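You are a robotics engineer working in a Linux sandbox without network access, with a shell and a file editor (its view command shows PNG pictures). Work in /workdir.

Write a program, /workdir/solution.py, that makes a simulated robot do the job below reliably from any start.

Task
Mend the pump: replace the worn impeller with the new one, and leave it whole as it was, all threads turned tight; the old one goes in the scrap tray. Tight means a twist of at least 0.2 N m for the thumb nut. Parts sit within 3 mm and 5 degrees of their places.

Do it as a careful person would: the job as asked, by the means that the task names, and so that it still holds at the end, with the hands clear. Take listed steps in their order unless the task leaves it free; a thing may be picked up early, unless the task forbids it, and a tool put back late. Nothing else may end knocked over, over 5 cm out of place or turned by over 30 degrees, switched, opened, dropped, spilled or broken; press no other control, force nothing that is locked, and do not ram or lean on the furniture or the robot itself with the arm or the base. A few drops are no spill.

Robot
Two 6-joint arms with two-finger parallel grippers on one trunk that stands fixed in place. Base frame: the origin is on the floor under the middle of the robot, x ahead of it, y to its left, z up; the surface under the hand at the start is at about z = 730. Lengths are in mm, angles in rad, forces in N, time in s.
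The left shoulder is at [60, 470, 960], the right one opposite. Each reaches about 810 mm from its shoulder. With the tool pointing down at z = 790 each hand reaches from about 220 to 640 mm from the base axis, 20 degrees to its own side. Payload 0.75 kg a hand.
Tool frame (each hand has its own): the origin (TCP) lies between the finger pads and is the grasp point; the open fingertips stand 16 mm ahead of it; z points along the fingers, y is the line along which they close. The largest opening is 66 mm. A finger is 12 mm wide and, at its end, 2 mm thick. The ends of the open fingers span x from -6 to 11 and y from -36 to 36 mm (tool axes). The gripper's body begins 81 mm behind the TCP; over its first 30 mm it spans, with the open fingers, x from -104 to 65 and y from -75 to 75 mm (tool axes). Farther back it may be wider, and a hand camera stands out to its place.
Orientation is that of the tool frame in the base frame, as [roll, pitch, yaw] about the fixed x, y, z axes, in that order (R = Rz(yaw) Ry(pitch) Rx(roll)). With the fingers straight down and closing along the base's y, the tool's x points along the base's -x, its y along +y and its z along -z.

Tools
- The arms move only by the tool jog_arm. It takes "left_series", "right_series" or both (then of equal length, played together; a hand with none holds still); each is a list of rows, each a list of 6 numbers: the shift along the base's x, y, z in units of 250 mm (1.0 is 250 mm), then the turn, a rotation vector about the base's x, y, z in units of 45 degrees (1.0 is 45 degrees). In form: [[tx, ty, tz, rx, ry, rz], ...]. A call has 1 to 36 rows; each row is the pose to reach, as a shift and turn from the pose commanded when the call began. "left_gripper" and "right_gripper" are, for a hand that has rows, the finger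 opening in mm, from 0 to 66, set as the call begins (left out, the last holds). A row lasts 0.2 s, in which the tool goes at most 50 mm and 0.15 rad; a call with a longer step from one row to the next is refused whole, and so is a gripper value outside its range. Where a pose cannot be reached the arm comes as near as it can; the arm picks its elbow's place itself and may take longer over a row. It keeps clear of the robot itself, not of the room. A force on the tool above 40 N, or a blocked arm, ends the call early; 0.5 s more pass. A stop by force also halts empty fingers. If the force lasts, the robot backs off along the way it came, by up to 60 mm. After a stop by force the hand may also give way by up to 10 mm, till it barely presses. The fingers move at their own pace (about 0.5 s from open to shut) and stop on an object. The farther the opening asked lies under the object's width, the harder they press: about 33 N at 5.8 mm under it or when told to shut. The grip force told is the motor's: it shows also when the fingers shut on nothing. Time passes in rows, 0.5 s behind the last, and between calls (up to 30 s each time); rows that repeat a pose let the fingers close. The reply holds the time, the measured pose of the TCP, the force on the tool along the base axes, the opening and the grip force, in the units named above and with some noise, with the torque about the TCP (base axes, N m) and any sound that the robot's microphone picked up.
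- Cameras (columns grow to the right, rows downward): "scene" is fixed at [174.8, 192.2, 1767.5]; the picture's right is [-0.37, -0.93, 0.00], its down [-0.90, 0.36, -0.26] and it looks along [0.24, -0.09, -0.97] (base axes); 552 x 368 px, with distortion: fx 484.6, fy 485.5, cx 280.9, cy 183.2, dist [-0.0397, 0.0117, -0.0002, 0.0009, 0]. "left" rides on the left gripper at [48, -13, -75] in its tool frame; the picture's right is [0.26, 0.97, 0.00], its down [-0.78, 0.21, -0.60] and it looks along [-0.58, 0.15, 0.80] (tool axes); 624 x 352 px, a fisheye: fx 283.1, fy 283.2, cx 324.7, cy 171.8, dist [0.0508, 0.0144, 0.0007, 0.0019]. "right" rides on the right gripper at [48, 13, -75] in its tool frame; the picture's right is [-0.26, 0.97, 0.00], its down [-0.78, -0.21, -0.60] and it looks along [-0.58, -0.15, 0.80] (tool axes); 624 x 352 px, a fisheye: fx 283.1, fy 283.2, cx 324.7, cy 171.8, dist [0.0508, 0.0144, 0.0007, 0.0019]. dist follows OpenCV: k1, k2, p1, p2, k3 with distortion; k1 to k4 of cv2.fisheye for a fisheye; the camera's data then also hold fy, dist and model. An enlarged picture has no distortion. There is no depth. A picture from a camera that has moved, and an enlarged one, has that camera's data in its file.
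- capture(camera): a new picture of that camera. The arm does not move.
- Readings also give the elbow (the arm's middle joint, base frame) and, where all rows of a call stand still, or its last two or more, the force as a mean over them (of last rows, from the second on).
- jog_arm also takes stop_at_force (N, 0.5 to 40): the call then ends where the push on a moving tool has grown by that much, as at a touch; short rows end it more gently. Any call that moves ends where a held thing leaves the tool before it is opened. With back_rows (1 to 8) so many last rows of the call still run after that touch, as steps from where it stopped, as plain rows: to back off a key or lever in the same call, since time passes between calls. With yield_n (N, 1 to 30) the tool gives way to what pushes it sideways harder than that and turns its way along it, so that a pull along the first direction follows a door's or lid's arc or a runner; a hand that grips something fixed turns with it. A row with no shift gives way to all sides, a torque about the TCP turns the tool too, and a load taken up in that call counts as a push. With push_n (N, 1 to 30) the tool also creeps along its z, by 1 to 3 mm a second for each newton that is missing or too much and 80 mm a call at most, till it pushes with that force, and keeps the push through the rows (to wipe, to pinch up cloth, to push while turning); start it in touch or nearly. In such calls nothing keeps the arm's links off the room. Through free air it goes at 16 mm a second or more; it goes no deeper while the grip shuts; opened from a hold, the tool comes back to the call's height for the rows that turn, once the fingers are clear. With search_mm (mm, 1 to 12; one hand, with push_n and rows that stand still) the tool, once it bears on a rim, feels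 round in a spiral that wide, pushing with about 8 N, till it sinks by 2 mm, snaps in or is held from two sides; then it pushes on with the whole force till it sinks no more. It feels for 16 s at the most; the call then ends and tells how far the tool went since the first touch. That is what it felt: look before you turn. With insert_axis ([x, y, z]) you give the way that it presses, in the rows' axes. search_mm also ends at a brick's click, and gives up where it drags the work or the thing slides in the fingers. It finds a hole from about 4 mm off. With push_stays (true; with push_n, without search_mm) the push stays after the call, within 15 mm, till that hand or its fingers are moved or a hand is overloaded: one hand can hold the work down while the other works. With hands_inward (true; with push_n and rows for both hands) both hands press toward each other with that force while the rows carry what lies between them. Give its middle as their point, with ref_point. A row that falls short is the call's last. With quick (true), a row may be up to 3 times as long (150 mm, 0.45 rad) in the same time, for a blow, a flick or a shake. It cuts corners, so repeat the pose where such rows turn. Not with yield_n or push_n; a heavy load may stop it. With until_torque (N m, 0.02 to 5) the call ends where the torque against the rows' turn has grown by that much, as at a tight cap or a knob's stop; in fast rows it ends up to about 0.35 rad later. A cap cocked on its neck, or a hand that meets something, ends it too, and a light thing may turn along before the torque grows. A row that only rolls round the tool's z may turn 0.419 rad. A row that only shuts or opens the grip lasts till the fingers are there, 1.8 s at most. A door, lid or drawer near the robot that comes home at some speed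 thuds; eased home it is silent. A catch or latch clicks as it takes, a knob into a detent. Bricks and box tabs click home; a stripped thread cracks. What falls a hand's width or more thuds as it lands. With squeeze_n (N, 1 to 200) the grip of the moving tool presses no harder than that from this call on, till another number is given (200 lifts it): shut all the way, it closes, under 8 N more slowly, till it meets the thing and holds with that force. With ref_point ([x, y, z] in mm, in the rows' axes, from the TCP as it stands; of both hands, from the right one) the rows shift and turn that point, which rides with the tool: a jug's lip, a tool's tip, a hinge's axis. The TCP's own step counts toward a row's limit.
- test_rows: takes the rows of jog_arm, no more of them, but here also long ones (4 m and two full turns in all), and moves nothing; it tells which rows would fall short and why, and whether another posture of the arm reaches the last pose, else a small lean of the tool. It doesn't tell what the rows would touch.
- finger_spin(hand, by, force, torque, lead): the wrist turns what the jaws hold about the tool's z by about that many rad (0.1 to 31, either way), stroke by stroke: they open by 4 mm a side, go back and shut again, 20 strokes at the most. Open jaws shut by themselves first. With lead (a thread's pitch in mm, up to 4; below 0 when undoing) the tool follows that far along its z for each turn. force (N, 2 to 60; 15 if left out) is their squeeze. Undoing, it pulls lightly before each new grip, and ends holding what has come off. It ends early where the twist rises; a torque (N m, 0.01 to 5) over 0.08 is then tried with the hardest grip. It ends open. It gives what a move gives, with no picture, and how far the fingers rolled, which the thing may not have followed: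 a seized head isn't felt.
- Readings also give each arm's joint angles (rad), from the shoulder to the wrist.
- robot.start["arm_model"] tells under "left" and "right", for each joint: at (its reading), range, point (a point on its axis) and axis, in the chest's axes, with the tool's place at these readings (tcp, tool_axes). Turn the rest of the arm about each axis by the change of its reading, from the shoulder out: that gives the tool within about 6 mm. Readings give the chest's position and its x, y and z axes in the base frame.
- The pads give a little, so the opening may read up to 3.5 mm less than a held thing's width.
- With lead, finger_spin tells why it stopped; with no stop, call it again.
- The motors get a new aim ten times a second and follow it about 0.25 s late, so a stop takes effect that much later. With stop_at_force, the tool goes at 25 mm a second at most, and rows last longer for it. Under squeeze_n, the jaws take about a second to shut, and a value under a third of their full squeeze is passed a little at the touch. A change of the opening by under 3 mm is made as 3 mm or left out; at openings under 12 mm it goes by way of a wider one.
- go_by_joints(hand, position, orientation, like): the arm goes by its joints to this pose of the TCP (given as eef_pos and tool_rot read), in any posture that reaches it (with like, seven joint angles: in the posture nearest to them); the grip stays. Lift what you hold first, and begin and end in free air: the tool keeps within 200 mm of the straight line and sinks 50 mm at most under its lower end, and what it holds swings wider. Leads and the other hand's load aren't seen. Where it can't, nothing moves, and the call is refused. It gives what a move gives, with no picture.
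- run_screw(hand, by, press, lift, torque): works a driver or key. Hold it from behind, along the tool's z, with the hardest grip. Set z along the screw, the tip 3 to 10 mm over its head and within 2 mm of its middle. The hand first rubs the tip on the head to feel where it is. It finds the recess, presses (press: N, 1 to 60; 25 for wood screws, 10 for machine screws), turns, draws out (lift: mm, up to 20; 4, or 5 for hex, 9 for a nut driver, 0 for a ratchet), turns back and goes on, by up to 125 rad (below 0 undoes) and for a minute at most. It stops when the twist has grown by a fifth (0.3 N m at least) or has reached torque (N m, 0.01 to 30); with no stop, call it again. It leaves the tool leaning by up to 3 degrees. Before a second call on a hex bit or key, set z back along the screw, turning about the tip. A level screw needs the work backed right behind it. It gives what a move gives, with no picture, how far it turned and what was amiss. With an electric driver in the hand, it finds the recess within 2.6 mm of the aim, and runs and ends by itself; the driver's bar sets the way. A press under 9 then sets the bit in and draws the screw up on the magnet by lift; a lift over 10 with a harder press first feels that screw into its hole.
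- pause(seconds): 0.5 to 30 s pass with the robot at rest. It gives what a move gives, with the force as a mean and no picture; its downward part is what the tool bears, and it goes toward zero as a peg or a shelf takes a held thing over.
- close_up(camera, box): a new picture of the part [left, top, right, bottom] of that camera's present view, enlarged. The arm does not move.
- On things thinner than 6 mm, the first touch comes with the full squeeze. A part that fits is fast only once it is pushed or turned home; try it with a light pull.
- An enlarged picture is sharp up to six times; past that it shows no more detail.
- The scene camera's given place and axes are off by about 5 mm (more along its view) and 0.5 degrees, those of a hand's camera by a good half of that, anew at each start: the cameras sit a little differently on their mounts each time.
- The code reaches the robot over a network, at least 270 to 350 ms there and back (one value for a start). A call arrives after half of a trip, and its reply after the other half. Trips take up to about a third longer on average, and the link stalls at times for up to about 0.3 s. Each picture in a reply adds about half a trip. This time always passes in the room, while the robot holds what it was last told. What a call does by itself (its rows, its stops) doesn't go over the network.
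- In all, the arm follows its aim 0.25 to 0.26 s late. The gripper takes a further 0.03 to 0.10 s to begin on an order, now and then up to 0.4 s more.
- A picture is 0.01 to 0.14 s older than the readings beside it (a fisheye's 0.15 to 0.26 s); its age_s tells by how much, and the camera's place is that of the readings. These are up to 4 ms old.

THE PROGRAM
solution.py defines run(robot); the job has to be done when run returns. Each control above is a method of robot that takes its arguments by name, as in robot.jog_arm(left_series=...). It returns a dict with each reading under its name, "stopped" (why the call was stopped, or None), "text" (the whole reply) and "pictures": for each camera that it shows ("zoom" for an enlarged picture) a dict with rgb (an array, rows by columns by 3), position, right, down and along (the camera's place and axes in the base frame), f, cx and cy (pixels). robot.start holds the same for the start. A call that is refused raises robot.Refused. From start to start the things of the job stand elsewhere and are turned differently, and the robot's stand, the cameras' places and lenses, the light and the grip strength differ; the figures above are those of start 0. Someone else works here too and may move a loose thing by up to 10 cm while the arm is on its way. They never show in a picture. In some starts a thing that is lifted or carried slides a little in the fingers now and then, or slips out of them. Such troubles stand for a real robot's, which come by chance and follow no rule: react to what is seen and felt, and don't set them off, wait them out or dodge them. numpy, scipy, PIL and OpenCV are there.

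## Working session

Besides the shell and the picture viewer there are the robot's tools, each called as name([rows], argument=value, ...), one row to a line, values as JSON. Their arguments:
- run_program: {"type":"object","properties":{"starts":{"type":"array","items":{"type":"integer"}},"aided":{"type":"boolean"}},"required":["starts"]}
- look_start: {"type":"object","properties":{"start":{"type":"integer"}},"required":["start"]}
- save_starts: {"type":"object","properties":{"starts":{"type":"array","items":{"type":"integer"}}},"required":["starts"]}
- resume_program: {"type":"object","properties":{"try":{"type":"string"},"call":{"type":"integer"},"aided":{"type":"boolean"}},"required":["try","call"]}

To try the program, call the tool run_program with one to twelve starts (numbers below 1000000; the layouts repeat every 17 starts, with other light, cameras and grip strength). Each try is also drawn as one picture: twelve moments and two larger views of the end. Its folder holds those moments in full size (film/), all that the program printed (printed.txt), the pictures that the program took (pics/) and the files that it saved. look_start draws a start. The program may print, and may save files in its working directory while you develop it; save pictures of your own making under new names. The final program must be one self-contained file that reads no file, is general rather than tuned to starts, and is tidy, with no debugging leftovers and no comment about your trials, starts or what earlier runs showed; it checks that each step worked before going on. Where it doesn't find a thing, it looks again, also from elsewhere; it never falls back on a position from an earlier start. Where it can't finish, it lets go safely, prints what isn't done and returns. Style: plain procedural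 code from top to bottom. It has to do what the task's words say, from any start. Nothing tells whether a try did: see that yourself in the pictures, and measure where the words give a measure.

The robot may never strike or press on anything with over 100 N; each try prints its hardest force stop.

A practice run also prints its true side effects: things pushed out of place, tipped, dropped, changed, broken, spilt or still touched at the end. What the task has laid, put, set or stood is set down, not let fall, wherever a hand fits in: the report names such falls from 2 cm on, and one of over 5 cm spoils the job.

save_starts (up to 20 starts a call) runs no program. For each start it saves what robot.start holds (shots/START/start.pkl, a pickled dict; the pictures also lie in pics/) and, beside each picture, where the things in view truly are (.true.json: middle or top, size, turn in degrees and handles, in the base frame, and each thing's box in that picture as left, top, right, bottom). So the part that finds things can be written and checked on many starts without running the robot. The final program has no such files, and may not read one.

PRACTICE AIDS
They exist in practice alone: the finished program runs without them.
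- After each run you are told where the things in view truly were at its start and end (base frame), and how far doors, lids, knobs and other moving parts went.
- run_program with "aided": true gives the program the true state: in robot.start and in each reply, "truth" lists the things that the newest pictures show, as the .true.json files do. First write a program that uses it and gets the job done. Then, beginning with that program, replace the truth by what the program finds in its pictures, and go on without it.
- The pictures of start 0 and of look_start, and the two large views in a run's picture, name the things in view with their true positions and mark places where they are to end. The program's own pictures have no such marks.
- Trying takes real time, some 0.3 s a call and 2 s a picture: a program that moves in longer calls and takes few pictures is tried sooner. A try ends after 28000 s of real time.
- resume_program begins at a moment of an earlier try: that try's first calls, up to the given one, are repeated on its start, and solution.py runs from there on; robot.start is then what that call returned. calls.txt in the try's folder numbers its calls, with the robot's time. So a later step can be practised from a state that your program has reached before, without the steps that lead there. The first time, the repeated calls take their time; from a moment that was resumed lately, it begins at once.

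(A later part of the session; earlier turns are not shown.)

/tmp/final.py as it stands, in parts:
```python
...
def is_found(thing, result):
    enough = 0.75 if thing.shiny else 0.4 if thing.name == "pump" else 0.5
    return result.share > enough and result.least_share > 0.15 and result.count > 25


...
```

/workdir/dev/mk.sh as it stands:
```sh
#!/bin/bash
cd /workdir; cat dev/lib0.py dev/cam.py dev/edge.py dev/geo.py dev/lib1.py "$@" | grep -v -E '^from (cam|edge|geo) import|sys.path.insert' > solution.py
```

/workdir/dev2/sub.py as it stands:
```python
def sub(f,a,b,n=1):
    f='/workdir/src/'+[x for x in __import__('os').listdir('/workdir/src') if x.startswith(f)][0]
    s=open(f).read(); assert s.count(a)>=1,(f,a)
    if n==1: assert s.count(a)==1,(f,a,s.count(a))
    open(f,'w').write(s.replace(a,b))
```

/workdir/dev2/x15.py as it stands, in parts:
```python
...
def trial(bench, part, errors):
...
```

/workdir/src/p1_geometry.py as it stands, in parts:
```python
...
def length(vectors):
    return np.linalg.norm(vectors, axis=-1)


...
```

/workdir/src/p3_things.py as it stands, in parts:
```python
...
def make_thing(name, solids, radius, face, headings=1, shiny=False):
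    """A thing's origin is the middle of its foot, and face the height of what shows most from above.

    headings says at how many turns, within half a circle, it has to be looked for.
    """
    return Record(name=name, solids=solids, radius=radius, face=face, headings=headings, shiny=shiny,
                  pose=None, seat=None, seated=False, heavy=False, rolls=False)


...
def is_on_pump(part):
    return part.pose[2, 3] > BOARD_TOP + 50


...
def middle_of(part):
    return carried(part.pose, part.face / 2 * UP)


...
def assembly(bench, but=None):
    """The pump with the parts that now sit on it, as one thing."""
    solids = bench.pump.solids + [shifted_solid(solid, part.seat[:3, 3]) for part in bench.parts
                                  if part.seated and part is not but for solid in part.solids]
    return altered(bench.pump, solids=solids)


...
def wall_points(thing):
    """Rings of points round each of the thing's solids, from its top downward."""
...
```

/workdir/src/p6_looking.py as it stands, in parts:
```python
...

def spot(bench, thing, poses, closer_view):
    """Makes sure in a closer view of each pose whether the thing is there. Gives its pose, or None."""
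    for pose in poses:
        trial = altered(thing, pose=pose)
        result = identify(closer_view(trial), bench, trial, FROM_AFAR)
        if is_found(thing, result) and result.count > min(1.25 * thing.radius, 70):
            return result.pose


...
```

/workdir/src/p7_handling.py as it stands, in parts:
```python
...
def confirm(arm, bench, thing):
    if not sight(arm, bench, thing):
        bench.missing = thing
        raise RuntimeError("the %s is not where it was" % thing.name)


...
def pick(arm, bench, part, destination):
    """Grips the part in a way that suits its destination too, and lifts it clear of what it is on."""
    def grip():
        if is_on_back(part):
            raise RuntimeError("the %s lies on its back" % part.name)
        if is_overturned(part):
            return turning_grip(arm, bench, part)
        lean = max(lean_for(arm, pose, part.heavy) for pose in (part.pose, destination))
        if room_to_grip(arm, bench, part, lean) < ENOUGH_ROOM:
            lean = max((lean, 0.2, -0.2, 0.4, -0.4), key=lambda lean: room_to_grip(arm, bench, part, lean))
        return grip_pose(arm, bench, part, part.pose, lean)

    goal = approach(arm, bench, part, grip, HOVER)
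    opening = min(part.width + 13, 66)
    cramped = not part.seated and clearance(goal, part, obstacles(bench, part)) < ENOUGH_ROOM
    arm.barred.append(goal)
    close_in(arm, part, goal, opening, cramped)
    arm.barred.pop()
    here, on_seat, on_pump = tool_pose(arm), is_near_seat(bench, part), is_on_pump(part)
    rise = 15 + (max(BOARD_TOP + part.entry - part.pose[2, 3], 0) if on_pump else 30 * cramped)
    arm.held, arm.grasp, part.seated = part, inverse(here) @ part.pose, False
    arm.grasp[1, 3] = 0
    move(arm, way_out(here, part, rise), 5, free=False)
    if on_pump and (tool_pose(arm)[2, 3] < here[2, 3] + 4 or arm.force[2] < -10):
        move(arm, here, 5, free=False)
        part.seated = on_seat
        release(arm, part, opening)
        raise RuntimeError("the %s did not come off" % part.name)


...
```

```bash
cd /workdir; for s in 189 193 194 195; do echo == $s; grep -n -i -E "found|Trouble|drop" runs/065_start$s/dev.txt | cut -c1-170 | tail -14; done
```

```text
== 189
1653:[463 1097s] DROP right thumb nut row 0 from (-48.8 -55.9 42.8 | h -175.1 tilt -27.3 -16.3)
1722:[472 1112s] FOUND right thumb nut (481.9 76.1 752.8 | h -0.6 tilt 0.0 0.0) tilt 0 [(529.0, 195.0, 858.0, -90.0, 0), (484.0, 77.0, 758.0, -17.0, 0)]
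1767:[511 1209s] DROP right thumb nut row 0 from (-11.2 76.4 49.8 | h -155.4 tilt -3.8 30.4)
1836:[520 1224s] FOUND right thumb nut (595.9 240.1 741.5 | h 0.0 tilt 12.1 -31.5) tilt 36 [(529.0, 195.0, 858.0, -90.0, 0), (596.0, 237.0, 752.0, 42.0, 37)]
1906:[585 1371s] DROP right thumb nut row 0 from (-39.1 70.0 29.9 | h -105.6 tilt -8.5 37.2)
2269:[608 1423s] FOUND right thumb nut (666.8 38.4 746.2 | h 12.2 tilt 57.1 -2.4) tilt 86 [(529.0, 195.0, 858.0, -90.0, 0), (678.0, 37.0, 743.0, -96.0, 90)]
2274:[612 1445s] TROUBLE in pick the left arm fell short: out of reach
2281:[616 1458s] TROUBLE in pick the left arm fell short: out of reach
2288:[620 1472s] TROUBLE in pick the left arm fell short: out of reach
2296:[625 1489s] TROUBLE in pick the left arm fell short: out of reach
2304:[630 1504s] TROUBLE in pick the left arm fell short: out of reach
2312:[635 1521s] TROUBLE in pick the left arm fell short: out of reach
2320:[640 1540s] TROUBLE in pick the left arm fell short: out of reach
2328:[645 1556s] TROUBLE in pick the left arm fell short: out of reach
== 193
1114:[360 863s] FOUND right thumb nut (382.0 1.6 764.9 | h -177.2 tilt 1.0 -1.9) tilt 178 [(429.0, 195.0, 858.0, -90.0, 0), (388.0, 6.0, 750.0, -147.0, 180)]
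1317:[445 1076s] DROP right thumb nut row 0 from (-56.2 -73.0 50.7 | h -105.6 tilt -16.8 -6.4)
1360:[454 1090s] FOUND right thumb nut (330.0 51.7 763.3 | h -180.0 tilt 0.6 -1.7) tilt 178 [(429.0, 195.0, 858.0, -90.0, 0), (336.0, 58.0, 750.0, 113.0, 180)]
1608:[548 1329s] DROP right thumb nut row 0 from (-43.7 80.1 37.6 | h 137.4 tilt -7.3 18.1)
1651:[557 1342s] FOUND right thumb nut (410.7 235.2 764.1 | h -179.9 tilt 1.6 -0.9) tilt 178 [(429.0, 195.0, 858.0, -90.0, 0), (421.0, 241.0, 750.0, -177.0, 180)]
1836:[622 1503s] DROP right thumb nut row 0 from (-34.8 67.5 48.0 | h -81.1 tilt -10.8 10.9)
1997:[635 1515s] FOUND right thumb nut (387.2 192.4 752.7 | h 2.8 tilt 0.0 0.0) tilt 0 [(429.0, 195.0, 858.0, -90.0, 0), (395.0, 199.0, 758.0, 81.0, 0)]
2042:[677 1609s] DROP right thumb nut row 0 from (38.1 62.7 54.5 | h 53.7 tilt 11.8 9.8)
2551:[706 1661s] FOUND right thumb nut (467.0 44.6 863.1 | h 0.0 tilt 9.4 9.9) tilt 14 [(429.0, 195.0, 858.0, -90.0, 0), (466.0, 193.0, 758.0, 128.0, 0)]
2585:[709 1678s] TROUBLE in pick the right thumb nut is not where it was
3345:[794 1938s] DROP right thumb nut row 0 from (-28.0 -80.5 49.8 | h -16.5 tilt -17.3 -22.8)
3388:[804 1957s] FOUND right thumb nut (411.2 -3.2 765.5 | h -177.2 tilt 1.5 -1.5) tilt 178 [(429.0, 195.0, 858.0, -90.0, 0), (417.0, 1.0, 750.0, -87.0, 180)]
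3518:[869 2117s] DROP right thumb nut row 0 from (18.8 79.0 28.4 | h -175.5 tilt -1.9 33.8)
3570:[878 2133s] FOUND right thumb nut (441.0 209.9 751.3 | h -0.6 tilt 9.1 34.4) tilt 38 [(429.0, 195.0, 858.0, -90.0, 0), (451.0, 221.0, 752.0, -76.0, 37)]
== 194
388:[194 419s] DROP right thumb nut row 0 from (-1.2 82.3 38.3 | h -103.2 tilt 17.3 33.2)
431:[203 436s] FOUND right thumb nut (471.6 209.9 762.8 | h 179.9 tilt 1.2 -0.4) tilt 179 [(479.0, 145.0, 858.0, -90.0, 0), (467.0, 203.0, 750.0, -3.0, 180)]
574:[260 580s] DROP right thumb nut row 0 from (-14.7 85.6 43.5 | h -142.7 tilt -4.2 37.6)
626:[269 596s] FOUND right thumb nut (468.3 171.1 750.9 | h 3.7 tilt 1.6 36.6) tilt 40 [(479.0, 145.0, 858.0, -90.0, 0), (464.0, 169.0, 752.0, -166.0, 39)]
699:[311 699s] DROP right thumb nut row 0 from (14.5 83.7 49.7 | h -86.9 tilt 24.4 32.6)
2073:[389 941s] FOUND right thumb nut (395.8 33.1 869.8 | h 0.0 tilt -28.7 26.1) tilt 43 [(479.0, 145.0, 858.0, -90.0, 0)]
2107:[392 953s] TROUBLE in pick the right thumb nut is not where it was
2743:[427 1034s] TROUBLE in pick the right thumb nut is not where it was
2987:[456 1106s] TROUBLE in pick the right thumb nut is not where it was
3289:[475 1146s] TROUBLE in pick the right thumb nut is not where it was
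3750:[499 1195s] TROUBLE in pick the right thumb nut is not where it was
4979:[581 1446s] TROUBLE in search the right thumb nut is not to be found
5617:[630 1633s] TROUBLE in pick the right thumb nut is not where it was
5836:[645 1668s] TROUBLE in pick the right thumb nut is not where it was
== 195
1642:[402 998s] TROUBLE in recover the left arm fell short: out of reach
1657:[413 1030s] TROUBLE in set_down the left arm fell short: out of reach
1661:[417 1046s] TROUBLE in recover the left arm fell short: out of reach
1723:[444 1112s] DROP right thumb nut row 0 from (-46.8 -75.5 38.3 | h 119.9 tilt -12.6 -19.1)
1823:[456 1140s] FOUND right thumb nut (377.4 48.9 753.0 | h 2.5 tilt 0.0 0.0) tilt 0 [(429.0, 196.0, 858.0, -90.0, 0), (382.0, 53.0, 758.0, 24.0, 0)]
1871:[493 1234s] DROP right thumb nut row 0 from (-41.6 -73.2 55.4 | h 144.4 tilt -8.8 -16.1)
1945:[505 1261s] FOUND right thumb nut (380.3 53.3 773.9 | h -176.4 tilt 9.2 1.8) tilt 171 [(429.0, 196.0, 858.0, -90.0, 0), (387.0, 57.0, 758.0, 165.0, 0)]
2021:[543 1362s] DROP right thumb nut row 0 from (-10.8 83.5 37.8 | h 9.5 tilt 1.4 30.8)
2064:[552 1378s] FOUND right thumb nut (415.7 247.8 762.9 | h -180.0 tilt 1.9 -0.8) tilt 178 [(429.0, 196.0, 858.0, -90.0, 0), (420.0, 251.0, 750.0, 23.0, 180)]
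2243:[613 1519s] FOUND right thumb nut (364.5 315.8 748.3 | h -4.1 tilt 27.8 24.0) tilt 40 [(429.0, 196.0, 858.0, -90.0, 0), (370.0, 322.0, 755.0, -51.0, 90)]
2342:[649 1614s] DROP right thumb nut row 0 from (40.3 65.3 52.3 | h -63.5 tilt 18.3 33.3)
2504:[662 1631s] FOUND right thumb nut (461.7 187.0 752.1 | h 0.1 tilt 5.2 -1.1) tilt 5 [(429.0, 196.0, 858.0, -90.0, 0), (466.0, 191.0, 758.0, -104.0, 0)]
2549:[702 1733s] DROP right thumb nut row 0 from (-40.5 -58.1 50.5 | h -50.9 tilt -17.2 -30.8)
2690:[715 1753s] FOUND right thumb nut (381.9 69.8 759.5 | h 2.8 tilt -22.5 -27.1) tilt 38 [(429.0, 196.0, 858.0, -90.0, 0), (383.0, 68.0, 760.0, -157.0, 37)]
```

```bash
cd /workdir; cp -r src src_old13; cat > /tmp/e.py <<'E'
exec(open('/workdir/dev2/sub.py').read())
sub('p3','''pose=None, seat=None, seated=False, heavy=False, rolls=False)''','''pose=None, seat=None, seated=False, heavy=False, rolls=False, missed_at=[])''')
sub('p6','''def spot(bench, thing, poses, closer_view):''','''def is_likely(bench, thing):
    """A part that seems to be up on the pump has to touch that, and not at a place where it was missed twice."""
    middle = middle_of(thing)
    return not is_on_pump(thing) or (length(wall_points(assembly(bench)) - middle).min() < thing.radius + 18
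                                     and sum(length(middle - place) < 22 for place in thing.missed_at) < 2)


def spot(bench, thing, poses, closer_view):''')
sub('p6','''        if is_found(thing, result) and result.count > min(1.25 * thing.radius, 70):
            return result.pose''','''        trial.pose = result.pose
        if is_found(thing, result) and result.count > min(1.25 * thing.radius, 70) and is_likely(bench, trial):
            return trial.pose''')
sub('p7','''        bench.missing = thing
        raise RuntimeError("the %s is not where it was" % thing.name)''','''        bench.missing = thing
        thing.missed_at.append(middle_of(thing))
        raise RuntimeError("the %s is not where it was" % thing.name)''')
sub('p7','''    arm.barred.pop()
''','''    arm.barred.pop()
    part.missed_at.clear()
''')
E
python3 /tmp/e.py; diff -r src_old13 src; awk 'length>120' src/p*.py; cat dev2/x21.py; cat /tmp/c.py; cat dev2/mk.sh; ls runs/065_start191 | head -30; sed -n 195,215p runs/065_start191/calls.txt | cut -c1-150
```

```text
diff -r src_old13/p3_things.py src/p3_things.py
23c23
<                   pose=None, seat=None, seated=False, heavy=False, rolls=False)
---
>                   pose=None, seat=None, seated=False, heavy=False, rolls=False, missed_at=[])
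diff -r src_old13/p6_looking.py src/p6_looking.py
158a159,165
> def is_likely(bench, thing):
>     """A part that seems to be up on the pump has to touch that, and not at a place where it was missed twice."""
>     middle = middle_of(thing)
>     return not is_on_pump(thing) or (length(wall_points(assembly(bench)) - middle).min() < thing.radius + 18
>                                      and sum(length(middle - place) < 22 for place in thing.missed_at) < 2)
> 
> 
164,165c171,173
<         if is_found(thing, result) and result.count > min(1.25 * thing.radius, 70):
<             return result.pose
---
>         trial.pose = result.pose
>         if is_found(thing, result) and result.count > min(1.25 * thing.radius, 70) and is_likely(bench, trial):
>             return trial.pose
diff -r src_old13/p7_handling.py src/p7_handling.py
125a126
>         thing.missed_at.append(middle_of(thing))
210a212
>     part.missed_at.clear()

def experiment(robot):
    bench = restore('/workdir/runs/%s/state_%s.pkl' % (RUN, STATE), robot)
    arm, part = bench.left, PART(bench)
    for a in (bench.left, bench.right):
        if a.side + '_tool_rot' in robot.start: take_readings(a, robot.start)
    anchor(arm)
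    if part in bench.nuts: part.seat[2, 3] = NUT_FREE
    part.seated = False; part.pose = upright([*carried(bench.pump.pose, [*PLACE, 0])[:2], BOARD_TOP]); bench.missing = part
    recover(bench)
    print(p6(part.pose), '%.2f' % tilt_of(part.pose), tr(part.name))
    for step in STEPS(bench):
        print(attempt(bench, *step), p6(part.pose), tr(part.name))
    rest(bench.arm); robot.capture(camera='scene')
run = dev_main(experiment)

RUN, STATE, PLACE = '059_start177', '04', (20, 120)
PART = lambda b: b.cover
STEPS = lambda b: [(take_off, b.cover, (50, 305)), (install, b.cover)]
#!/bin/bash
cd /workdir; cat src/p*.py dev2/wrap.py "$@" > solution.py; python3 -c "import ast;ast.parse(open('/workdir/solution.py').read())"
calls.txt
dev.txt
film
film.png
fits.pkl
log.pkl
pics
printed.txt
solution.py
state_00.pkl
state_01.pkl
state_02.pkl
state_03.pkl
state_04.pkl
state_05.pkl
state_06.pkl
state_07.pkl
state_08.pkl
195 447.6 s jog_arm
196 449.1 s jog_arm
197 450.7 s jog_arm
198 452.8 s jog_arm
199 455.7 s jog_arm
200 461.2 s jog_arm
201 463.4 s jog_arm
202 465.5 s jog_arm
203 467.1 s jog_arm
204 469.2 s jog_arm
205 470.8 s jog_arm
206 473.1 s jog_arm
207 475.4 s jog_arm
208 480.8 s jog_arm
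209 481.2 s capture
210 481.7 s close_up
211 483.5 s capture
212 489.8 s jog_arm
213 491.9 s jog_arm
214 492.2 s close_up
215 495.9 s jog_arm
```

```bash
cd /workdir; cat > /tmp/e.py <<'E'
exec(open('/workdir/dev2/sub.py').read())
sub('p6','''    middle = middle_of(thing)
    return not is_on_pump(thing) or (length(wall_points(assembly(bench)) - middle).min() < thing.radius + 18
                                     and sum(length(middle - place) < 22 for place in thing.missed_at) < 2)
''','''    if thing.seat is None or not is_on_pump(thing):
        return True
    middle = middle_of(thing)
    return (length(wall_points(assembly(bench)) - middle).min() < thing.radius + 18
            and sum(length(middle - place) < 22 for place in thing.missed_at) < 2)
''')
E
python3 /tmp/e.py; cat dev2/wrap.py; grep -n "STEP\|STATE\|state" runs/065_start191/dev.txt | head -20
```

```text
# ================================================================ DEV ONLY
import pickle, time, traceback, os, copy
np.set_printoptions(precision=2, suppress=True, linewidth=170)
LOG, FITS = [], []
DEV = Record(n=0, t=0, fits=0, draw=False, last=None, bench=None)
D6 = np.array([1, 1, 1, 57.3, 57.3, 57.3])


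class Proxy:
    def __init__(s, robot):
        s.r = robot; s.start = robot.start; s.Refused = robot.Refused
        s.note('start', {}, robot.start)
    def note(s, name, kw, r):
        DEV.t = r.get('t', DEV.t); DEV.last = r
        d = {k: v for k, v in r.items() if k not in ('pictures',)}
        d['pictures'] = {c: {k: v for k, v in p.items() if k != 'rgb'} for c, p in r.get('pictures', {}).items()}
        for p in r.get('pictures', {}).values(): p['n'] = DEV.n
        LOG.append(dict(n=DEV.n, name=name, kw=kw, r=d))
        if r.get('stopped'): say('STOP', r['stopped'])
        for line in r.get('text', '').split('\n'):
            if name != 'start' and any(w in line for w in ('sound', 'reach', 'heard', 'slip', 'slid', 'left the')): say('TEXT', line)
    def __getattr__(s, name):
        if name.startswith('__'): raise AttributeError(name)
        f = getattr(s.r, name)
        def g(**kw):
            r = f(**kw); DEV.n += 1; s.note(name, kw, r); return r
        return g


def say(*a):
    with open('dev.txt', 'a') as f: print('[%d %.0fs]' % (DEV.n, DEV.t), *a, file=f)


def tr(name):
    name = name.split()[-1] if 'impeller' not in name else name
    return [(*t['centre'], t['yaw'], t['tilt']) for t in DEV.last.get('truth', []) if 'centre' in t and t['name'].endswith(name)]


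def p6(T):
    return '(%.1f %.1f %.1f | h %.1f tilt %.1f %.1f)' % (*T[:3, 3], np.degrees(heading_of(T) if T[2, 2] > 0 else np.arctan2(-T[1, 0], -T[0, 0])), *np.degrees(T[:2, 2]))


_make_view = make_view
def make_view(picture, *a, **k):
    v = _make_view(picture, *a, **k); v.n = picture.get('n', 0); return v


_fit = fit
def fit(view, thing, others, spread, reach=12, find_edges=visible_edges):
    r = _fit(view, thing, others, spread, reach, find_edges); DEV.fits += 1
    name = getattr(thing, 'name', 'fingers')
    say('  fit', DEV.fits, name, 'share %.2f n %d' % (r.share, r.count), p6(r.pose), 'moved', difference(r.pose, thing.pose) * D6, tr(name) or '')
    b = DEV.bench
    if b is not None and name != 'fingers':
        FITS.append(dict(k=DEV.fits, n=view.n, name=name, pose=thing.pose.copy(), spread=spread, reach=reach, view=view.pose.copy(), result=r, truth=tr(name),
                         fingers=[(f.pose.copy()) for f in view.hiding if f.name == 'fingers'], widths=(b.left.width, b.right.width), held=[a.held and a.held.name for a in (b.left, b.right)],
                         state={t.name: (None if t.pose is None else t.pose.copy(), t.seated, (np.eye(4) if t.seat is None else t.seat.copy())) for t in [b.pump, b.tray, *b.parts]}))
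    return r


def _st(arm): return 'F %s T %s w %.1f %.0f' % (arm.force, arm.torque, arm.width, arm.squeeze)
_move, _settle, _roll, _feel, _setf, _cal, _mb = move, settle, roll, feel_for_hole, set_fingers, calibrate, make_bench
def make_bench(robot):
    DEV.bench = _mb(robot); return DEV.bench
def move(arm, goal, *a, **k):
    r = _move(arm, goal, *a, **k)
    say('    move', arm.side, p6(goal), 'off', -difference(goal, tool_pose(arm)) * D6, _st(arm))
    return r
def settle(arm, goal, *a, **k):
    n = DEV.n; r = _settle(arm, goal, *a, **k)
    say('    settle', DEV.n - n, 'off', -difference(goal, tool_pose(arm)) * D6, 'trim', arm.trim * 1e3)
    return r
def roll(arm, end, opening=None, *a, **k):
    r = _roll(arm, end, opening, *a, **k); say('    roll %.3f at %.3f' % (end, arm.joints[5]), opening, tool_pose(arm)[:3, 3] - DEV.bench.pump.pose[:3, 3], _st(arm)); return r
def feel_for_hole(arm, goal, *a):
    r = _feel(arm, goal, *a); say('    FEEL', a, 'off', -difference(goal, tool_pose(arm)) * D6, _st(arm)); return r
def set_fingers(arm, opening, *a):
    r = _setf(arm, opening, *a); say('    fingers', opening, _st(arm)); return r
def calibrate(arm, bench):
    _cal(arm, bench); say('calib', arm.side, np.degrees(arm.offsets), arm.shift, difference(arm.mount, arm.given_mount) * D6)


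def _traced(name):
    f = globals()[name]
    def g(*a, **k):
        say(name.upper(), *[getattr(x, 'name', None) or x.side for x in a if hasattr(x, 'name') or hasattr(x, 'side')])
        try: return f(*a, **k)
        except RuntimeError as e:
            if not hasattr(e, 'told'): say('TROUBLE in', name, e); e.told = 1
            raise
    globals()[name] = g
for _n in ('pick', 'park', 'scrap', 'insert', 'install', 'undo', 'tighten', 'search', 'set_down', 'check_grasp', 'spot_from_afar', 'spot_from_hand', 'recover', 'is_on_seat', 'press_home', 'pull_tight', 'fasten', 'take_off', 'take_off_nut', 'survey', 'withdraw'):
    if _n in globals(): _traced(_n)


def checkpoint(tag, bench):
    keep = bench.robot
    for a in (bench, bench.left, bench.right): a.robot = None
    pickle.dump((DEV.n, bench), open('state_%s.pkl' % tag, 'wb'))
    for a in (bench, bench.left, bench.right): a.robot = keep
    say('CHECKPOINT', tag, 'call', DEV.n)


_attempt = attempt
def attempt(bench, step, *a):
    DEV.step = getattr(DEV, 'step', -1) + 1
    checkpoint('%02d' % DEV.step, bench)
    return _attempt(bench, step, *a)


def restore(path, robot):
    DEV.n, bench = pickle.load(open(path, 'rb'))
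    for a in (bench, bench.left, bench.right): a.robot = robot; a.barred = []
    DEV.bench = bench
    bench.strainer.solids = make_strainer().solids
    for t in (bench.pump, bench.tray, *bench.parts): t.rolls = t.seat is not None and not t.heavy
    return bench


def dev_main(main):
    def run(robot):
        try: main(Proxy(robot))
        except Exception:
            say(traceback.format_exc()); print(traceback.format_exc()[-400:])
        finally: pickle.dump(LOG, open('log.pkl', 'wb')); pickle.dump(FITS, open('fits.pkl', 'wb'))
    return run
```

```bash
cd /workdir; grep -n CHECKPOINT runs/065_start191/dev.txt; sed -i 's/for t in (bench.pump, bench.tray, \*bench.parts): t.rolls = t.seat is not None and not t.heavy/for t in (bench.pump, bench.tray, *bench.parts): t.rolls = t.seat is not None and not t.heavy; t.missed_at = []/' dev2/wrap.py
cat > /tmp/c.py <<'E'

RUN, STATE, PLACE = '065_start191', '07', (-43, -64)
PART = lambda b: b.cap
STEPS = lambda b: [(install, b.cap)]
E
dev2/mk.sh /tmp/c.py dev2/x21.py
```

```text
1:[0 0s] CHECKPOINT 00 call 0
28:[19 43s] CHECKPOINT 01 call 19
87:[68 174s] CHECKPOINT 02 call 68
147:[124 309s] CHECKPOINT 03 call 124
176:[143 347s] CHECKPOINT 04 call 143
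206:[167 395s] CHECKPOINT 05 call 167
235:[191 440s] CHECKPOINT 06 call 191
251:[204 469s] CHECKPOINT 07 call 204
1207:[306 720s] CHECKPOINT 08 call 306
```

resume_program(try="065_start191", call=204, aided=true)

```text
start 191: the program ran to its end; ended at 872 s after 176 calls; force stops 0; side effects: none; picture: runs/066_start191/film.png
truly, at the start (base frame, mm): new impeller middle [446.0, -21.0, 753.0], turned -179.0 degrees; pump cover middle [429.0, 130.0, 852.0], turned -90.0 degrees; inlet strainer middle [429.0, 130.0, 863.0], turned -90.0 degrees; thumb nut middle [429.0, 196.0, 858.0], turned -90.0 degrees; thumb nut middle [429.0, 64.0, 858.0], turned -90.0 degrees; scrap tray top [339.0, -140.0, 746.0], turned -90.0 degrees; scrap tray middle [339.0, -140.0, 754.0], turned -90.0 degrees; coolant pump middle [436.0, 130.0, 802.0], turned -90.0 degrees; pump board middle [409.0, 130.0, 742.0], turned -90.0 degrees
truly, at the end (base frame, mm): new impeller middle [446.0, -21.0, 753.0], turned -179.0 degrees; pump cover middle [486.0, 435.0, 754.0], turned -90.0 degrees; inlet strainer middle [352.0, 435.0, 759.0], turned -90.0 degrees; hub cap middle [430.0, 130.0, 849.0], turned 53.0 degrees; thumb nut middle [431.0, 308.0, 750.0], turned -171.0 degrees; thumb nut middle [363.0, 310.0, 750.0], turned -153.0 degrees; worn impeller middle [430.0, 130.0, 831.0], turned -90.0 degrees; scrap tray top [339.0, -140.0, 746.0], turned -90.0 degrees
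(422.6 123.3 861.3 | h -38.9 tilt 27.9 -7.4) 2.61 [(396.0, 79.0, 759.0, -36.0, 90)]
Trouble: the hub cap could not be approached.
Trouble: the hub cap is not where it was.
Trouble: the hub cap is not where it was.
Trouble: the hub cap is not where it was.
True (432.9 121.8 842.1 | h 0.2 tilt 0.0 0.0) [(430.0, 130.0, 849.0, 53.0, 0)]
```

```bash
cd /workdir; cat src/p*.py > solution.py; grep -n -i -E "truth|open\(|pickle|DEV" solution.py; python3 -m pyflakes solution.py 2>&1 | head; awk 'length>120' solution.py; cp solution.py final_067.py; cp -r src src_old14
```

```text
python3.13: No module named pyflakes
```

run_program(starts=[3013,3014,3015,3016,3017,3018,3019,3020,3021,3022,3023,3024])

```text
start 3013: the program ran to its end; ended at 1324 s after 613 calls; force stops 0; side effects: none; picture: runs/067_start3013/film.png
truly, at the start (base frame, mm): new impeller middle [446.0, -21.0, 753.0], turned -179.0 degrees; pump cover middle [429.0, 130.0, 852.0], turned -90.0 degrees; inlet strainer middle [429.0, 130.0, 863.0], turned -90.0 degrees; thumb nut middle [429.0, 196.0, 858.0], turned -90.0 degrees; thumb nut middle [429.0, 64.0, 858.0], turned -90.0 degrees; scrap tray top [339.0, -140.0, 746.0], turned -90.0 degrees; coolant pump middle [436.0, 130.0, 802.0], turned -90.0 degrees; scrap tray middle [339.0, -140.0, 754.0], turned -90.0 degrees; pump board middle [409.0, 130.0, 742.0], turned -90.0 degrees
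truly, at the end (base frame, mm): pump cover middle [430.0, 129.0, 852.0], turned -90.0 degrees; inlet strainer middle [430.0, 129.0, 863.0], turned -90.0 degrees; thumb nut middle [430.0, 195.0, 858.0], turned 76.0 degrees; thumb nut middle [429.0, 63.0, 858.0], turned 80.0 degrees; worn impeller middle [340.0, -139.0, 757.0], turned -108.0 degrees; scrap tray top [339.0, -140.0, 746.0], turned -90.0 degrees
Trouble: the right thumb nut slipped out of the fingers.
Trouble: the left thumb nut slipped out of the fingers.
Trouble: the worn impeller slipped out of the fingers.
Trouble: the new impeller did not go on.
The pump is mended.

start 3014: the program ran to its end; ended at 1201 s after 547 calls; force stops 0; side effects: none; picture: runs/067_start3014/film.png
truly, at the start (base frame, mm): new impeller middle [538.0, -184.0, 753.0], turned 43.0 degrees; pump cover middle [429.0, 130.0, 852.0], turned -90.0 degrees; inlet strainer middle [429.0, 130.0, 863.0], turned -90.0 degrees; thumb nut middle [429.0, 196.0, 858.0], turned -90.0 degrees; thumb nut middle [429.0, 64.0, 858.0], turned -90.0 degrees; scrap tray top [339.0, -140.0, 746.0], turned -90.0 degrees; coolant pump middle [436.0, 130.0, 802.0], turned -90.0 degrees; pump board middle [409.0, 130.0, 742.0], turned -90.0 degrees; scrap tray middle [339.0, -140.0, 754.0], turned -90.0 degrees; leaflet middle [713.0, 110.0, 863.0], turned -86.0 degrees
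truly, at the end (base frame, mm): pump cover middle [431.0, 128.0, 852.0], turned -90.0 degrees; inlet strainer middle [430.0, 128.0, 863.0], turned -90.0 degrees; thumb nut middle [430.0, 195.0, 858.0], turned 137.0 degrees; thumb nut middle [429.0, 63.0, 858.0], turned 30.0 degrees; worn impeller middle [339.0, -140.0, 757.0], turned -106.0 degrees; scrap tray top [339.0, -140.0, 746.0], turned -90.0 degrees
The pump is mended.

start 3015: the program ran to its end; ended at 1496 s after 661 calls; force stops 0; side effects: none; picture: runs/067_start3015/film.png
truly, at the start (base frame, mm): new impeller middle [474.0, -146.0, 753.0], turned 95.0 degrees; pump cover middle [429.0, 130.0, 852.0], turned -90.0 degrees; inlet strainer middle [429.0, 130.0, 863.0], turned -90.0 degrees; thumb nut middle [429.0, 196.0, 858.0], turned -90.0 degrees; thumb nut middle [429.0, 64.0, 858.0], turned -90.0 degrees; scrap tray top [339.0, -140.0, 746.0], turned -90.0 degrees; coolant pump middle [436.0, 130.0, 802.0], turned -90.0 degrees; scrap tray middle [339.0, -140.0, 754.0], turned -90.0 degrees; pump board middle [409.0, 130.0, 742.0], turned -90.0 degrees
truly, at the end (base frame, mm): pump cover middle [430.0, 130.0, 852.0], turned -90.0 degrees; inlet strainer middle [429.0, 131.0, 863.0], turned -90.0 degrees; thumb nut middle [429.0, 197.0, 858.0], turned 106.0 degrees; thumb nut middle [429.0, 65.0, 858.0], turned 153.0 degrees; worn impeller middle [340.0, -139.0, 757.0], turned -12.0 degrees; scrap tray top [339.0, -140.0, 746.0], turned -90.0 degrees
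Trouble: the left thumb nut slipped out of the fingers.
Trouble: the left thumb nut slipped out of the fingers.
Trouble: the worn impeller is not where it was.
Trouble: the new impeller did not go on.
The pump is mended.

start 3016: the program ran to its end; ended at 1457 s after 692 calls; force stops 0; side effects: none; picture: runs/067_start3016/film.png
truly, at the start (base frame, mm): new impeller middle [442.0, -59.0, 753.0], turned -92.0 degrees; pump cover middle [479.0, 80.0, 852.0], turned -90.0 degrees; inlet strainer middle [479.0, 80.0, 863.0], turned -90.0 degrees; thumb nut middle [479.0, 146.0, 858.0], turned -90.0 degrees; thumb nut middle [479.0, 14.0, 858.0], turned -90.0 degrees; scrap tray top [389.0, -190.0, 746.0], turned -90.0 degrees; scrap tray middle [389.0, -190.0, 754.0], turned -90.0 degrees; coolant pump middle [486.0, 80.0, 802.0], turned -90.0 degrees; pump board middle [459.0, 80.0, 742.0], turned -90.0 degrees
truly, at the end (base frame, mm): pump cover middle [478.0, 82.0, 852.0], turned -90.0 degrees; inlet strainer middle [478.0, 81.0, 863.0], turned -90.0 degrees; thumb nut middle [478.0, 147.0, 858.0], turned 140.0 degrees; thumb nut middle [478.0, 15.0, 858.0], turned 175.0 degrees; worn impeller middle [391.0, -190.0, 757.0], turned -121.0 degrees; scrap tray top [389.0, -190.0, 746.0], turned -90.0 degrees
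The pump is mended.

start 3017: the program ran to its end; ended at 1179 s after 554 calls; force stops 0; side effects: none; picture: runs/067_start3017/film.png
truly, at the start (base frame, mm): new impeller middle [505.0, -166.0, 753.0], turned -71.0 degrees; pump cover middle [429.0, 130.0, 852.0], turned -90.0 degrees; inlet strainer middle [429.0, 130.0, 863.0], turned -90.0 degrees; thumb nut middle [429.0, 196.0, 858.0], turned -90.0 degrees; thumb nut middle [429.0, 64.0, 858.0], turned -90.0 degrees; scrap tray top [339.0, -140.0, 746.0], turned -90.0 degrees; coolant pump middle [436.0, 130.0, 802.0], turned -90.0 degrees; pump board middle [409.0, 130.0, 742.0], turned -90.0 degrees; scrap tray middle [339.0, -140.0, 754.0], turned -90.0 degrees; leaflet middle [698.0, 161.0, 863.0], turned -94.0 degrees
truly, at the end (base frame, mm): pump cover middle [430.0, 130.0, 852.0], turned -90.0 degrees; inlet strainer middle [430.0, 131.0, 863.0], turned -90.0 degrees; thumb nut middle [430.0, 197.0, 858.0], turned 89.0 degrees; thumb nut middle [430.0, 65.0, 858.0], turned 33.0 degrees; worn impeller middle [340.0, -140.0, 757.0], turned -155.0 degrees; scrap tray top [339.0, -140.0, 746.0], turned -90.0 degrees
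The pump is mended.

start 3018: the program ran to its end; ended at 1305 s after 582 calls; force stops 0; side effects: none; picture: runs/067_start3018/film.png
truly, at the start (base frame, mm): new impeller middle [478.0, -239.0, 753.0], turned -119.0 degrees; pump cover middle [379.0, 80.0, 852.0], turned -90.0 degrees; inlet strainer middle [379.0, 80.0, 863.0], turned -90.0 degrees; thumb nut middle [379.0, 146.0, 858.0], turned -90.0 degrees; thumb nut middle [379.0, 14.0, 858.0], turned -90.0 degrees; scrap tray top [457.0, -76.0, 746.0], turned -179.0 degrees; coolant pump middle [386.0, 80.0, 802.0], turned -90.0 degrees; scrap tray middle [457.0, -76.0, 754.0], turned -179.0 degrees; pump board middle [359.0, 80.0, 742.0], turned -90.0 degrees
truly, at the end (base frame, mm): pump cover middle [381.0, 80.0, 852.0], turned -90.0 degrees; inlet strainer middle [381.0, 79.0, 863.0], turned -90.0 degrees; thumb nut middle [380.0, 146.0, 858.0], turned 85.0 degrees; thumb nut middle [380.0, 14.0, 858.0], turned 89.0 degrees; worn impeller middle [458.0, -74.0, 757.0], turned 178.0 degrees; scrap tray top [457.0, -76.0, 746.0], turned -179.0 degrees
Trouble: the new impeller is not where it was.
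The pump is mended.

start 3019: the program ran to its end; ended at 1424 s after 674 calls; force stops 0; side effects: none; picture: runs/067_start3019/film.png
truly, at the start (base frame, mm): new impeller middle [553.0, -243.0, 753.0], turned 10.0 degrees; pump cover middle [479.0, 80.0, 852.0], turned -90.0 degrees; inlet strainer middle [479.0, 80.0, 863.0], turned -90.0 degrees; thumb nut middle [479.0, 146.0, 858.0], turned -90.0 degrees; thumb nut middle [479.0, 14.0, 858.0], turned -90.0 degrees; scrap tray top [389.0, -190.0, 746.0], turned -90.0 degrees; coolant pump middle [486.0, 80.0, 802.0], turned -90.0 degrees; scrap tray middle [389.0, -190.0, 754.0], turned -90.0 degrees; pump board middle [459.0, 80.0, 742.0], turned -90.0 degrees
truly, at the end (base frame, mm): pump cover middle [479.0, 79.0, 852.0], turned -90.0 degrees; inlet strainer middle [479.0, 79.0, 863.0], turned -90.0 degrees; thumb nut middle [480.0, 146.0, 858.0], turned 137.0 degrees; thumb nut middle [478.0, 14.0, 858.0], turned 144.0 degrees; worn impeller middle [390.0, -191.0, 757.0], turned -164.0 degrees; scrap tray top [389.0, -190.0, 746.0], turned -90.0 degrees
The pump is mended.

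start 3020: the program ran to its end; ended at 1213 s after 559 calls; force stops 0; side effects: none; picture: runs/067_start3020/film.png
truly, at the start (base frame, mm): new impeller middle [476.0, -158.0, 753.0], turned -29.0 degrees; pump cover middle [429.0, 130.0, 852.0], turned -90.0 degrees; inlet strainer middle [429.0, 130.0, 863.0], turned -90.0 degrees; thumb nut middle [429.0, 196.0, 858.0], turned -90.0 degrees; thumb nut middle [429.0, 64.0, 858.0], turned -90.0 degrees; scrap tray top [339.0, -140.0, 746.0], turned -90.0 degrees; coolant pump middle [436.0, 130.0, 802.0], turned -90.0 degrees; pump board middle [409.0, 130.0, 742.0], turned -90.0 degrees; scrap tray middle [339.0, -140.0, 754.0], turned -90.0 degrees; leaflet middle [711.0, 133.0, 863.0], turned -90.0 degrees
truly, at the end (base frame, mm): pump cover middle [431.0, 129.0, 852.0], turned -90.0 degrees; inlet strainer middle [431.0, 129.0, 863.0], turned -90.0 degrees; thumb nut middle [430.0, 196.0, 858.0], turned 86.0 degrees; thumb nut middle [430.0, 64.0, 858.0], turned 131.0 degrees; worn impeller middle [340.0, -139.0, 757.0], turned -20.0 degrees; scrap tray top [339.0, -140.0, 746.0], turned -90.0 degrees
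Trouble: the worn impeller is not where it was.
The pump is mended.

start 3021: the program ran to its end; ended at 1250 s after 555 calls; force stops 0; side effects: none; picture: runs/067_start3021/film.png
truly, at the start (base frame, mm): new impeller middle [415.0, 36.0, 753.0], turned 177.0 degrees; pump cover middle [429.0, 180.0, 852.0], turned -90.0 degrees; inlet strainer middle [429.0, 180.0, 863.0], turned -90.0 degrees; thumb nut middle [429.0, 246.0, 858.0], turned -90.0 degrees; thumb nut middle [429.0, 114.0, 858.0], turned -90.0 degrees; scrap tray top [430.0, -117.0, 746.0], turned 40.0 degrees; coolant pump middle [436.0, 180.0, 802.0], turned -90.0 degrees; scrap tray middle [430.0, -117.0, 754.0], turned 40.0 degrees; pump board middle [409.0, 180.0, 742.0], turned -90.0 degrees
truly, at the end (base frame, mm): pump cover middle [431.0, 180.0, 852.0], turned -90.0 degrees; inlet strainer middle [431.0, 179.0, 863.0], turned -90.0 degrees; thumb nut middle [430.0, 246.0, 858.0], turned 137.0 degrees; thumb nut middle [429.0, 114.0, 858.0], turned 100.0 degrees; worn impeller middle [431.0, -116.0, 757.0], turned -134.0 degrees; scrap tray top [430.0, -117.0, 746.0], turned 40.0 degrees
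Trouble: the right thumb nut is not where it was.
The pump is mended.

start 3022: the program ran to its end; ended at 1235 s after 578 calls; force stops 0; side effects: none; picture: runs/067_start3022/film.png
truly, at the start (base frame, mm): new impeller middle [485.0, -155.0, 753.0], turned -34.0 degrees; pump cover middle [429.0, 130.0, 852.0], turned -90.0 degrees; inlet strainer middle [429.0, 130.0, 863.0], turned -90.0 degrees; thumb nut middle [429.0, 196.0, 858.0], turned -90.0 degrees; thumb nut middle [429.0, 64.0, 858.0], turned -90.0 degrees; scrap tray top [339.0, -140.0, 746.0], turned -90.0 degrees; coolant pump middle [436.0, 130.0, 802.0], turned -90.0 degrees; scrap tray middle [339.0, -140.0, 754.0], turned -90.0 degrees; pump board middle [409.0, 130.0, 742.0], turned -90.0 degrees
truly, at the end (base frame, mm): pump cover middle [431.0, 129.0, 852.0], turned -90.0 degrees; inlet strainer middle [431.0, 129.0, 863.0], turned -90.0 degrees; thumb nut middle [429.0, 196.0, 858.0], turned 80.0 degrees; thumb nut middle [430.0, 64.0, 858.0], turned 176.0 degrees; worn impeller middle [340.0, -138.0, 757.0], turned -105.0 degrees; scrap tray top [339.0, -140.0, 746.0], turned -90.0 degrees
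Trouble: the right thumb nut slipped out of the fingers.
Trouble: the cover slipped out of the fingers.
The pump is mended.

start 3023: the program ran to its end; ended at 1327 s after 579 calls; force stops 0; side effects: none; picture: runs/067_start3023/film.png
truly, at the start (base frame, mm): new impeller middle [371.0, -63.0, 753.0], turned -10.0 degrees; pump cover middle [379.0, 80.0, 852.0], turned -90.0 degrees; inlet strainer middle [379.0, 80.0, 863.0], turned -90.0 degrees; thumb nut middle [379.0, 146.0, 858.0], turned -90.0 degrees; thumb nut middle [379.0, 14.0, 858.0], turned -90.0 degrees; scrap tray top [384.0, -207.0, 746.0], turned -71.0 degrees; coolant pump middle [386.0, 80.0, 802.0], turned -90.0 degrees; pump board middle [359.0, 80.0, 742.0], turned -90.0 degrees; scrap tray middle [384.0, -207.0, 754.0], turned -71.0 degrees; leaflet middle [682.0, 72.0, 863.0], turned -96.0 degrees
truly, at the end (base frame, mm): pump cover middle [381.0, 79.0, 852.0], turned -90.0 degrees; inlet strainer middle [380.0, 78.0, 863.0], turned -90.0 degrees; thumb nut middle [380.0, 145.0, 858.0], turned 140.0 degrees; thumb nut middle [380.0, 13.0, 858.0], turned -172.0 degrees; worn impeller middle [385.0, -205.0, 757.0], turned 172.0 degrees; scrap tray top [384.0, -207.0, 746.0], turned -71.0 degrees
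The pump is mended.

start 3024: the program ran to its end; ended at 1242 s after 578 calls; force stops 0; side effects: none; picture: runs/067_start3024/film.png
truly, at the start (base frame, mm): new impeller middle [477.0, -29.0, 753.0], turned -11.0 degrees; pump cover middle [429.0, 130.0, 852.0], turned -90.0 degrees; inlet strainer middle [429.0, 130.0, 863.0], turned -90.0 degrees; thumb nut middle [429.0, 196.0, 858.0], turned -90.0 degrees; thumb nut middle [429.0, 64.0, 858.0], turned -90.0 degrees; scrap tray top [339.0, -140.0, 746.0], turned -90.0 degrees; coolant pump middle [436.0, 130.0, 802.0], turned -90.0 degrees; scrap tray middle [339.0, -140.0, 754.0], turned -90.0 degrees; pump board middle [409.0, 130.0, 742.0], turned -90.0 degrees
truly, at the end (base frame, mm): pump cover middle [430.0, 130.0, 852.0], turned -90.0 degrees; inlet strainer middle [431.0, 130.0, 863.0], turned -90.0 degrees; thumb nut middle [430.0, 197.0, 858.0], turned 90.0 degrees; thumb nut middle [430.0, 65.0, 858.0], turned 93.0 degrees; worn impeller middle [339.0, -141.0, 757.0], turned -157.0 degrees; scrap tray top [339.0, -140.0, 746.0], turned -90.0 degrees
Trouble: the cover is not where it was.
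The pump is mended.
```

```bash
cd /workdir; ls runs/067_start3013 runs/067_start3013/film; python3 - <<'E'
import cv2,numpy as np,glob
ims=[]
for s in range(3013,3025):
    im=cv2.imread('runs/067_start%d/film.png'%s); print(im.shape) if s==3013 else None
E
cat shots/0/*scene*.true.json 2>/dev/null | head -50; ls shots/0 shots/0/* | head
```

```text
runs/067_start3013:
calls.txt
film
film.png
pics
printed.txt
solution.py

runs/067_start3013/film:
00_0s.png
01_36s.png
02_78s.png
03_143s.png
04_204s.png
05_320s.png
06_442s.png
07_644s.png
08_754s.png
09_932s.png
10_1097s.png
11_1324s.png
(1000, 1280, 3)
shots/0/start.pkl

shots/0:
pics
start.pkl

shots/0/pics:
000_left.json
000_left.png
000_left.true.json
```

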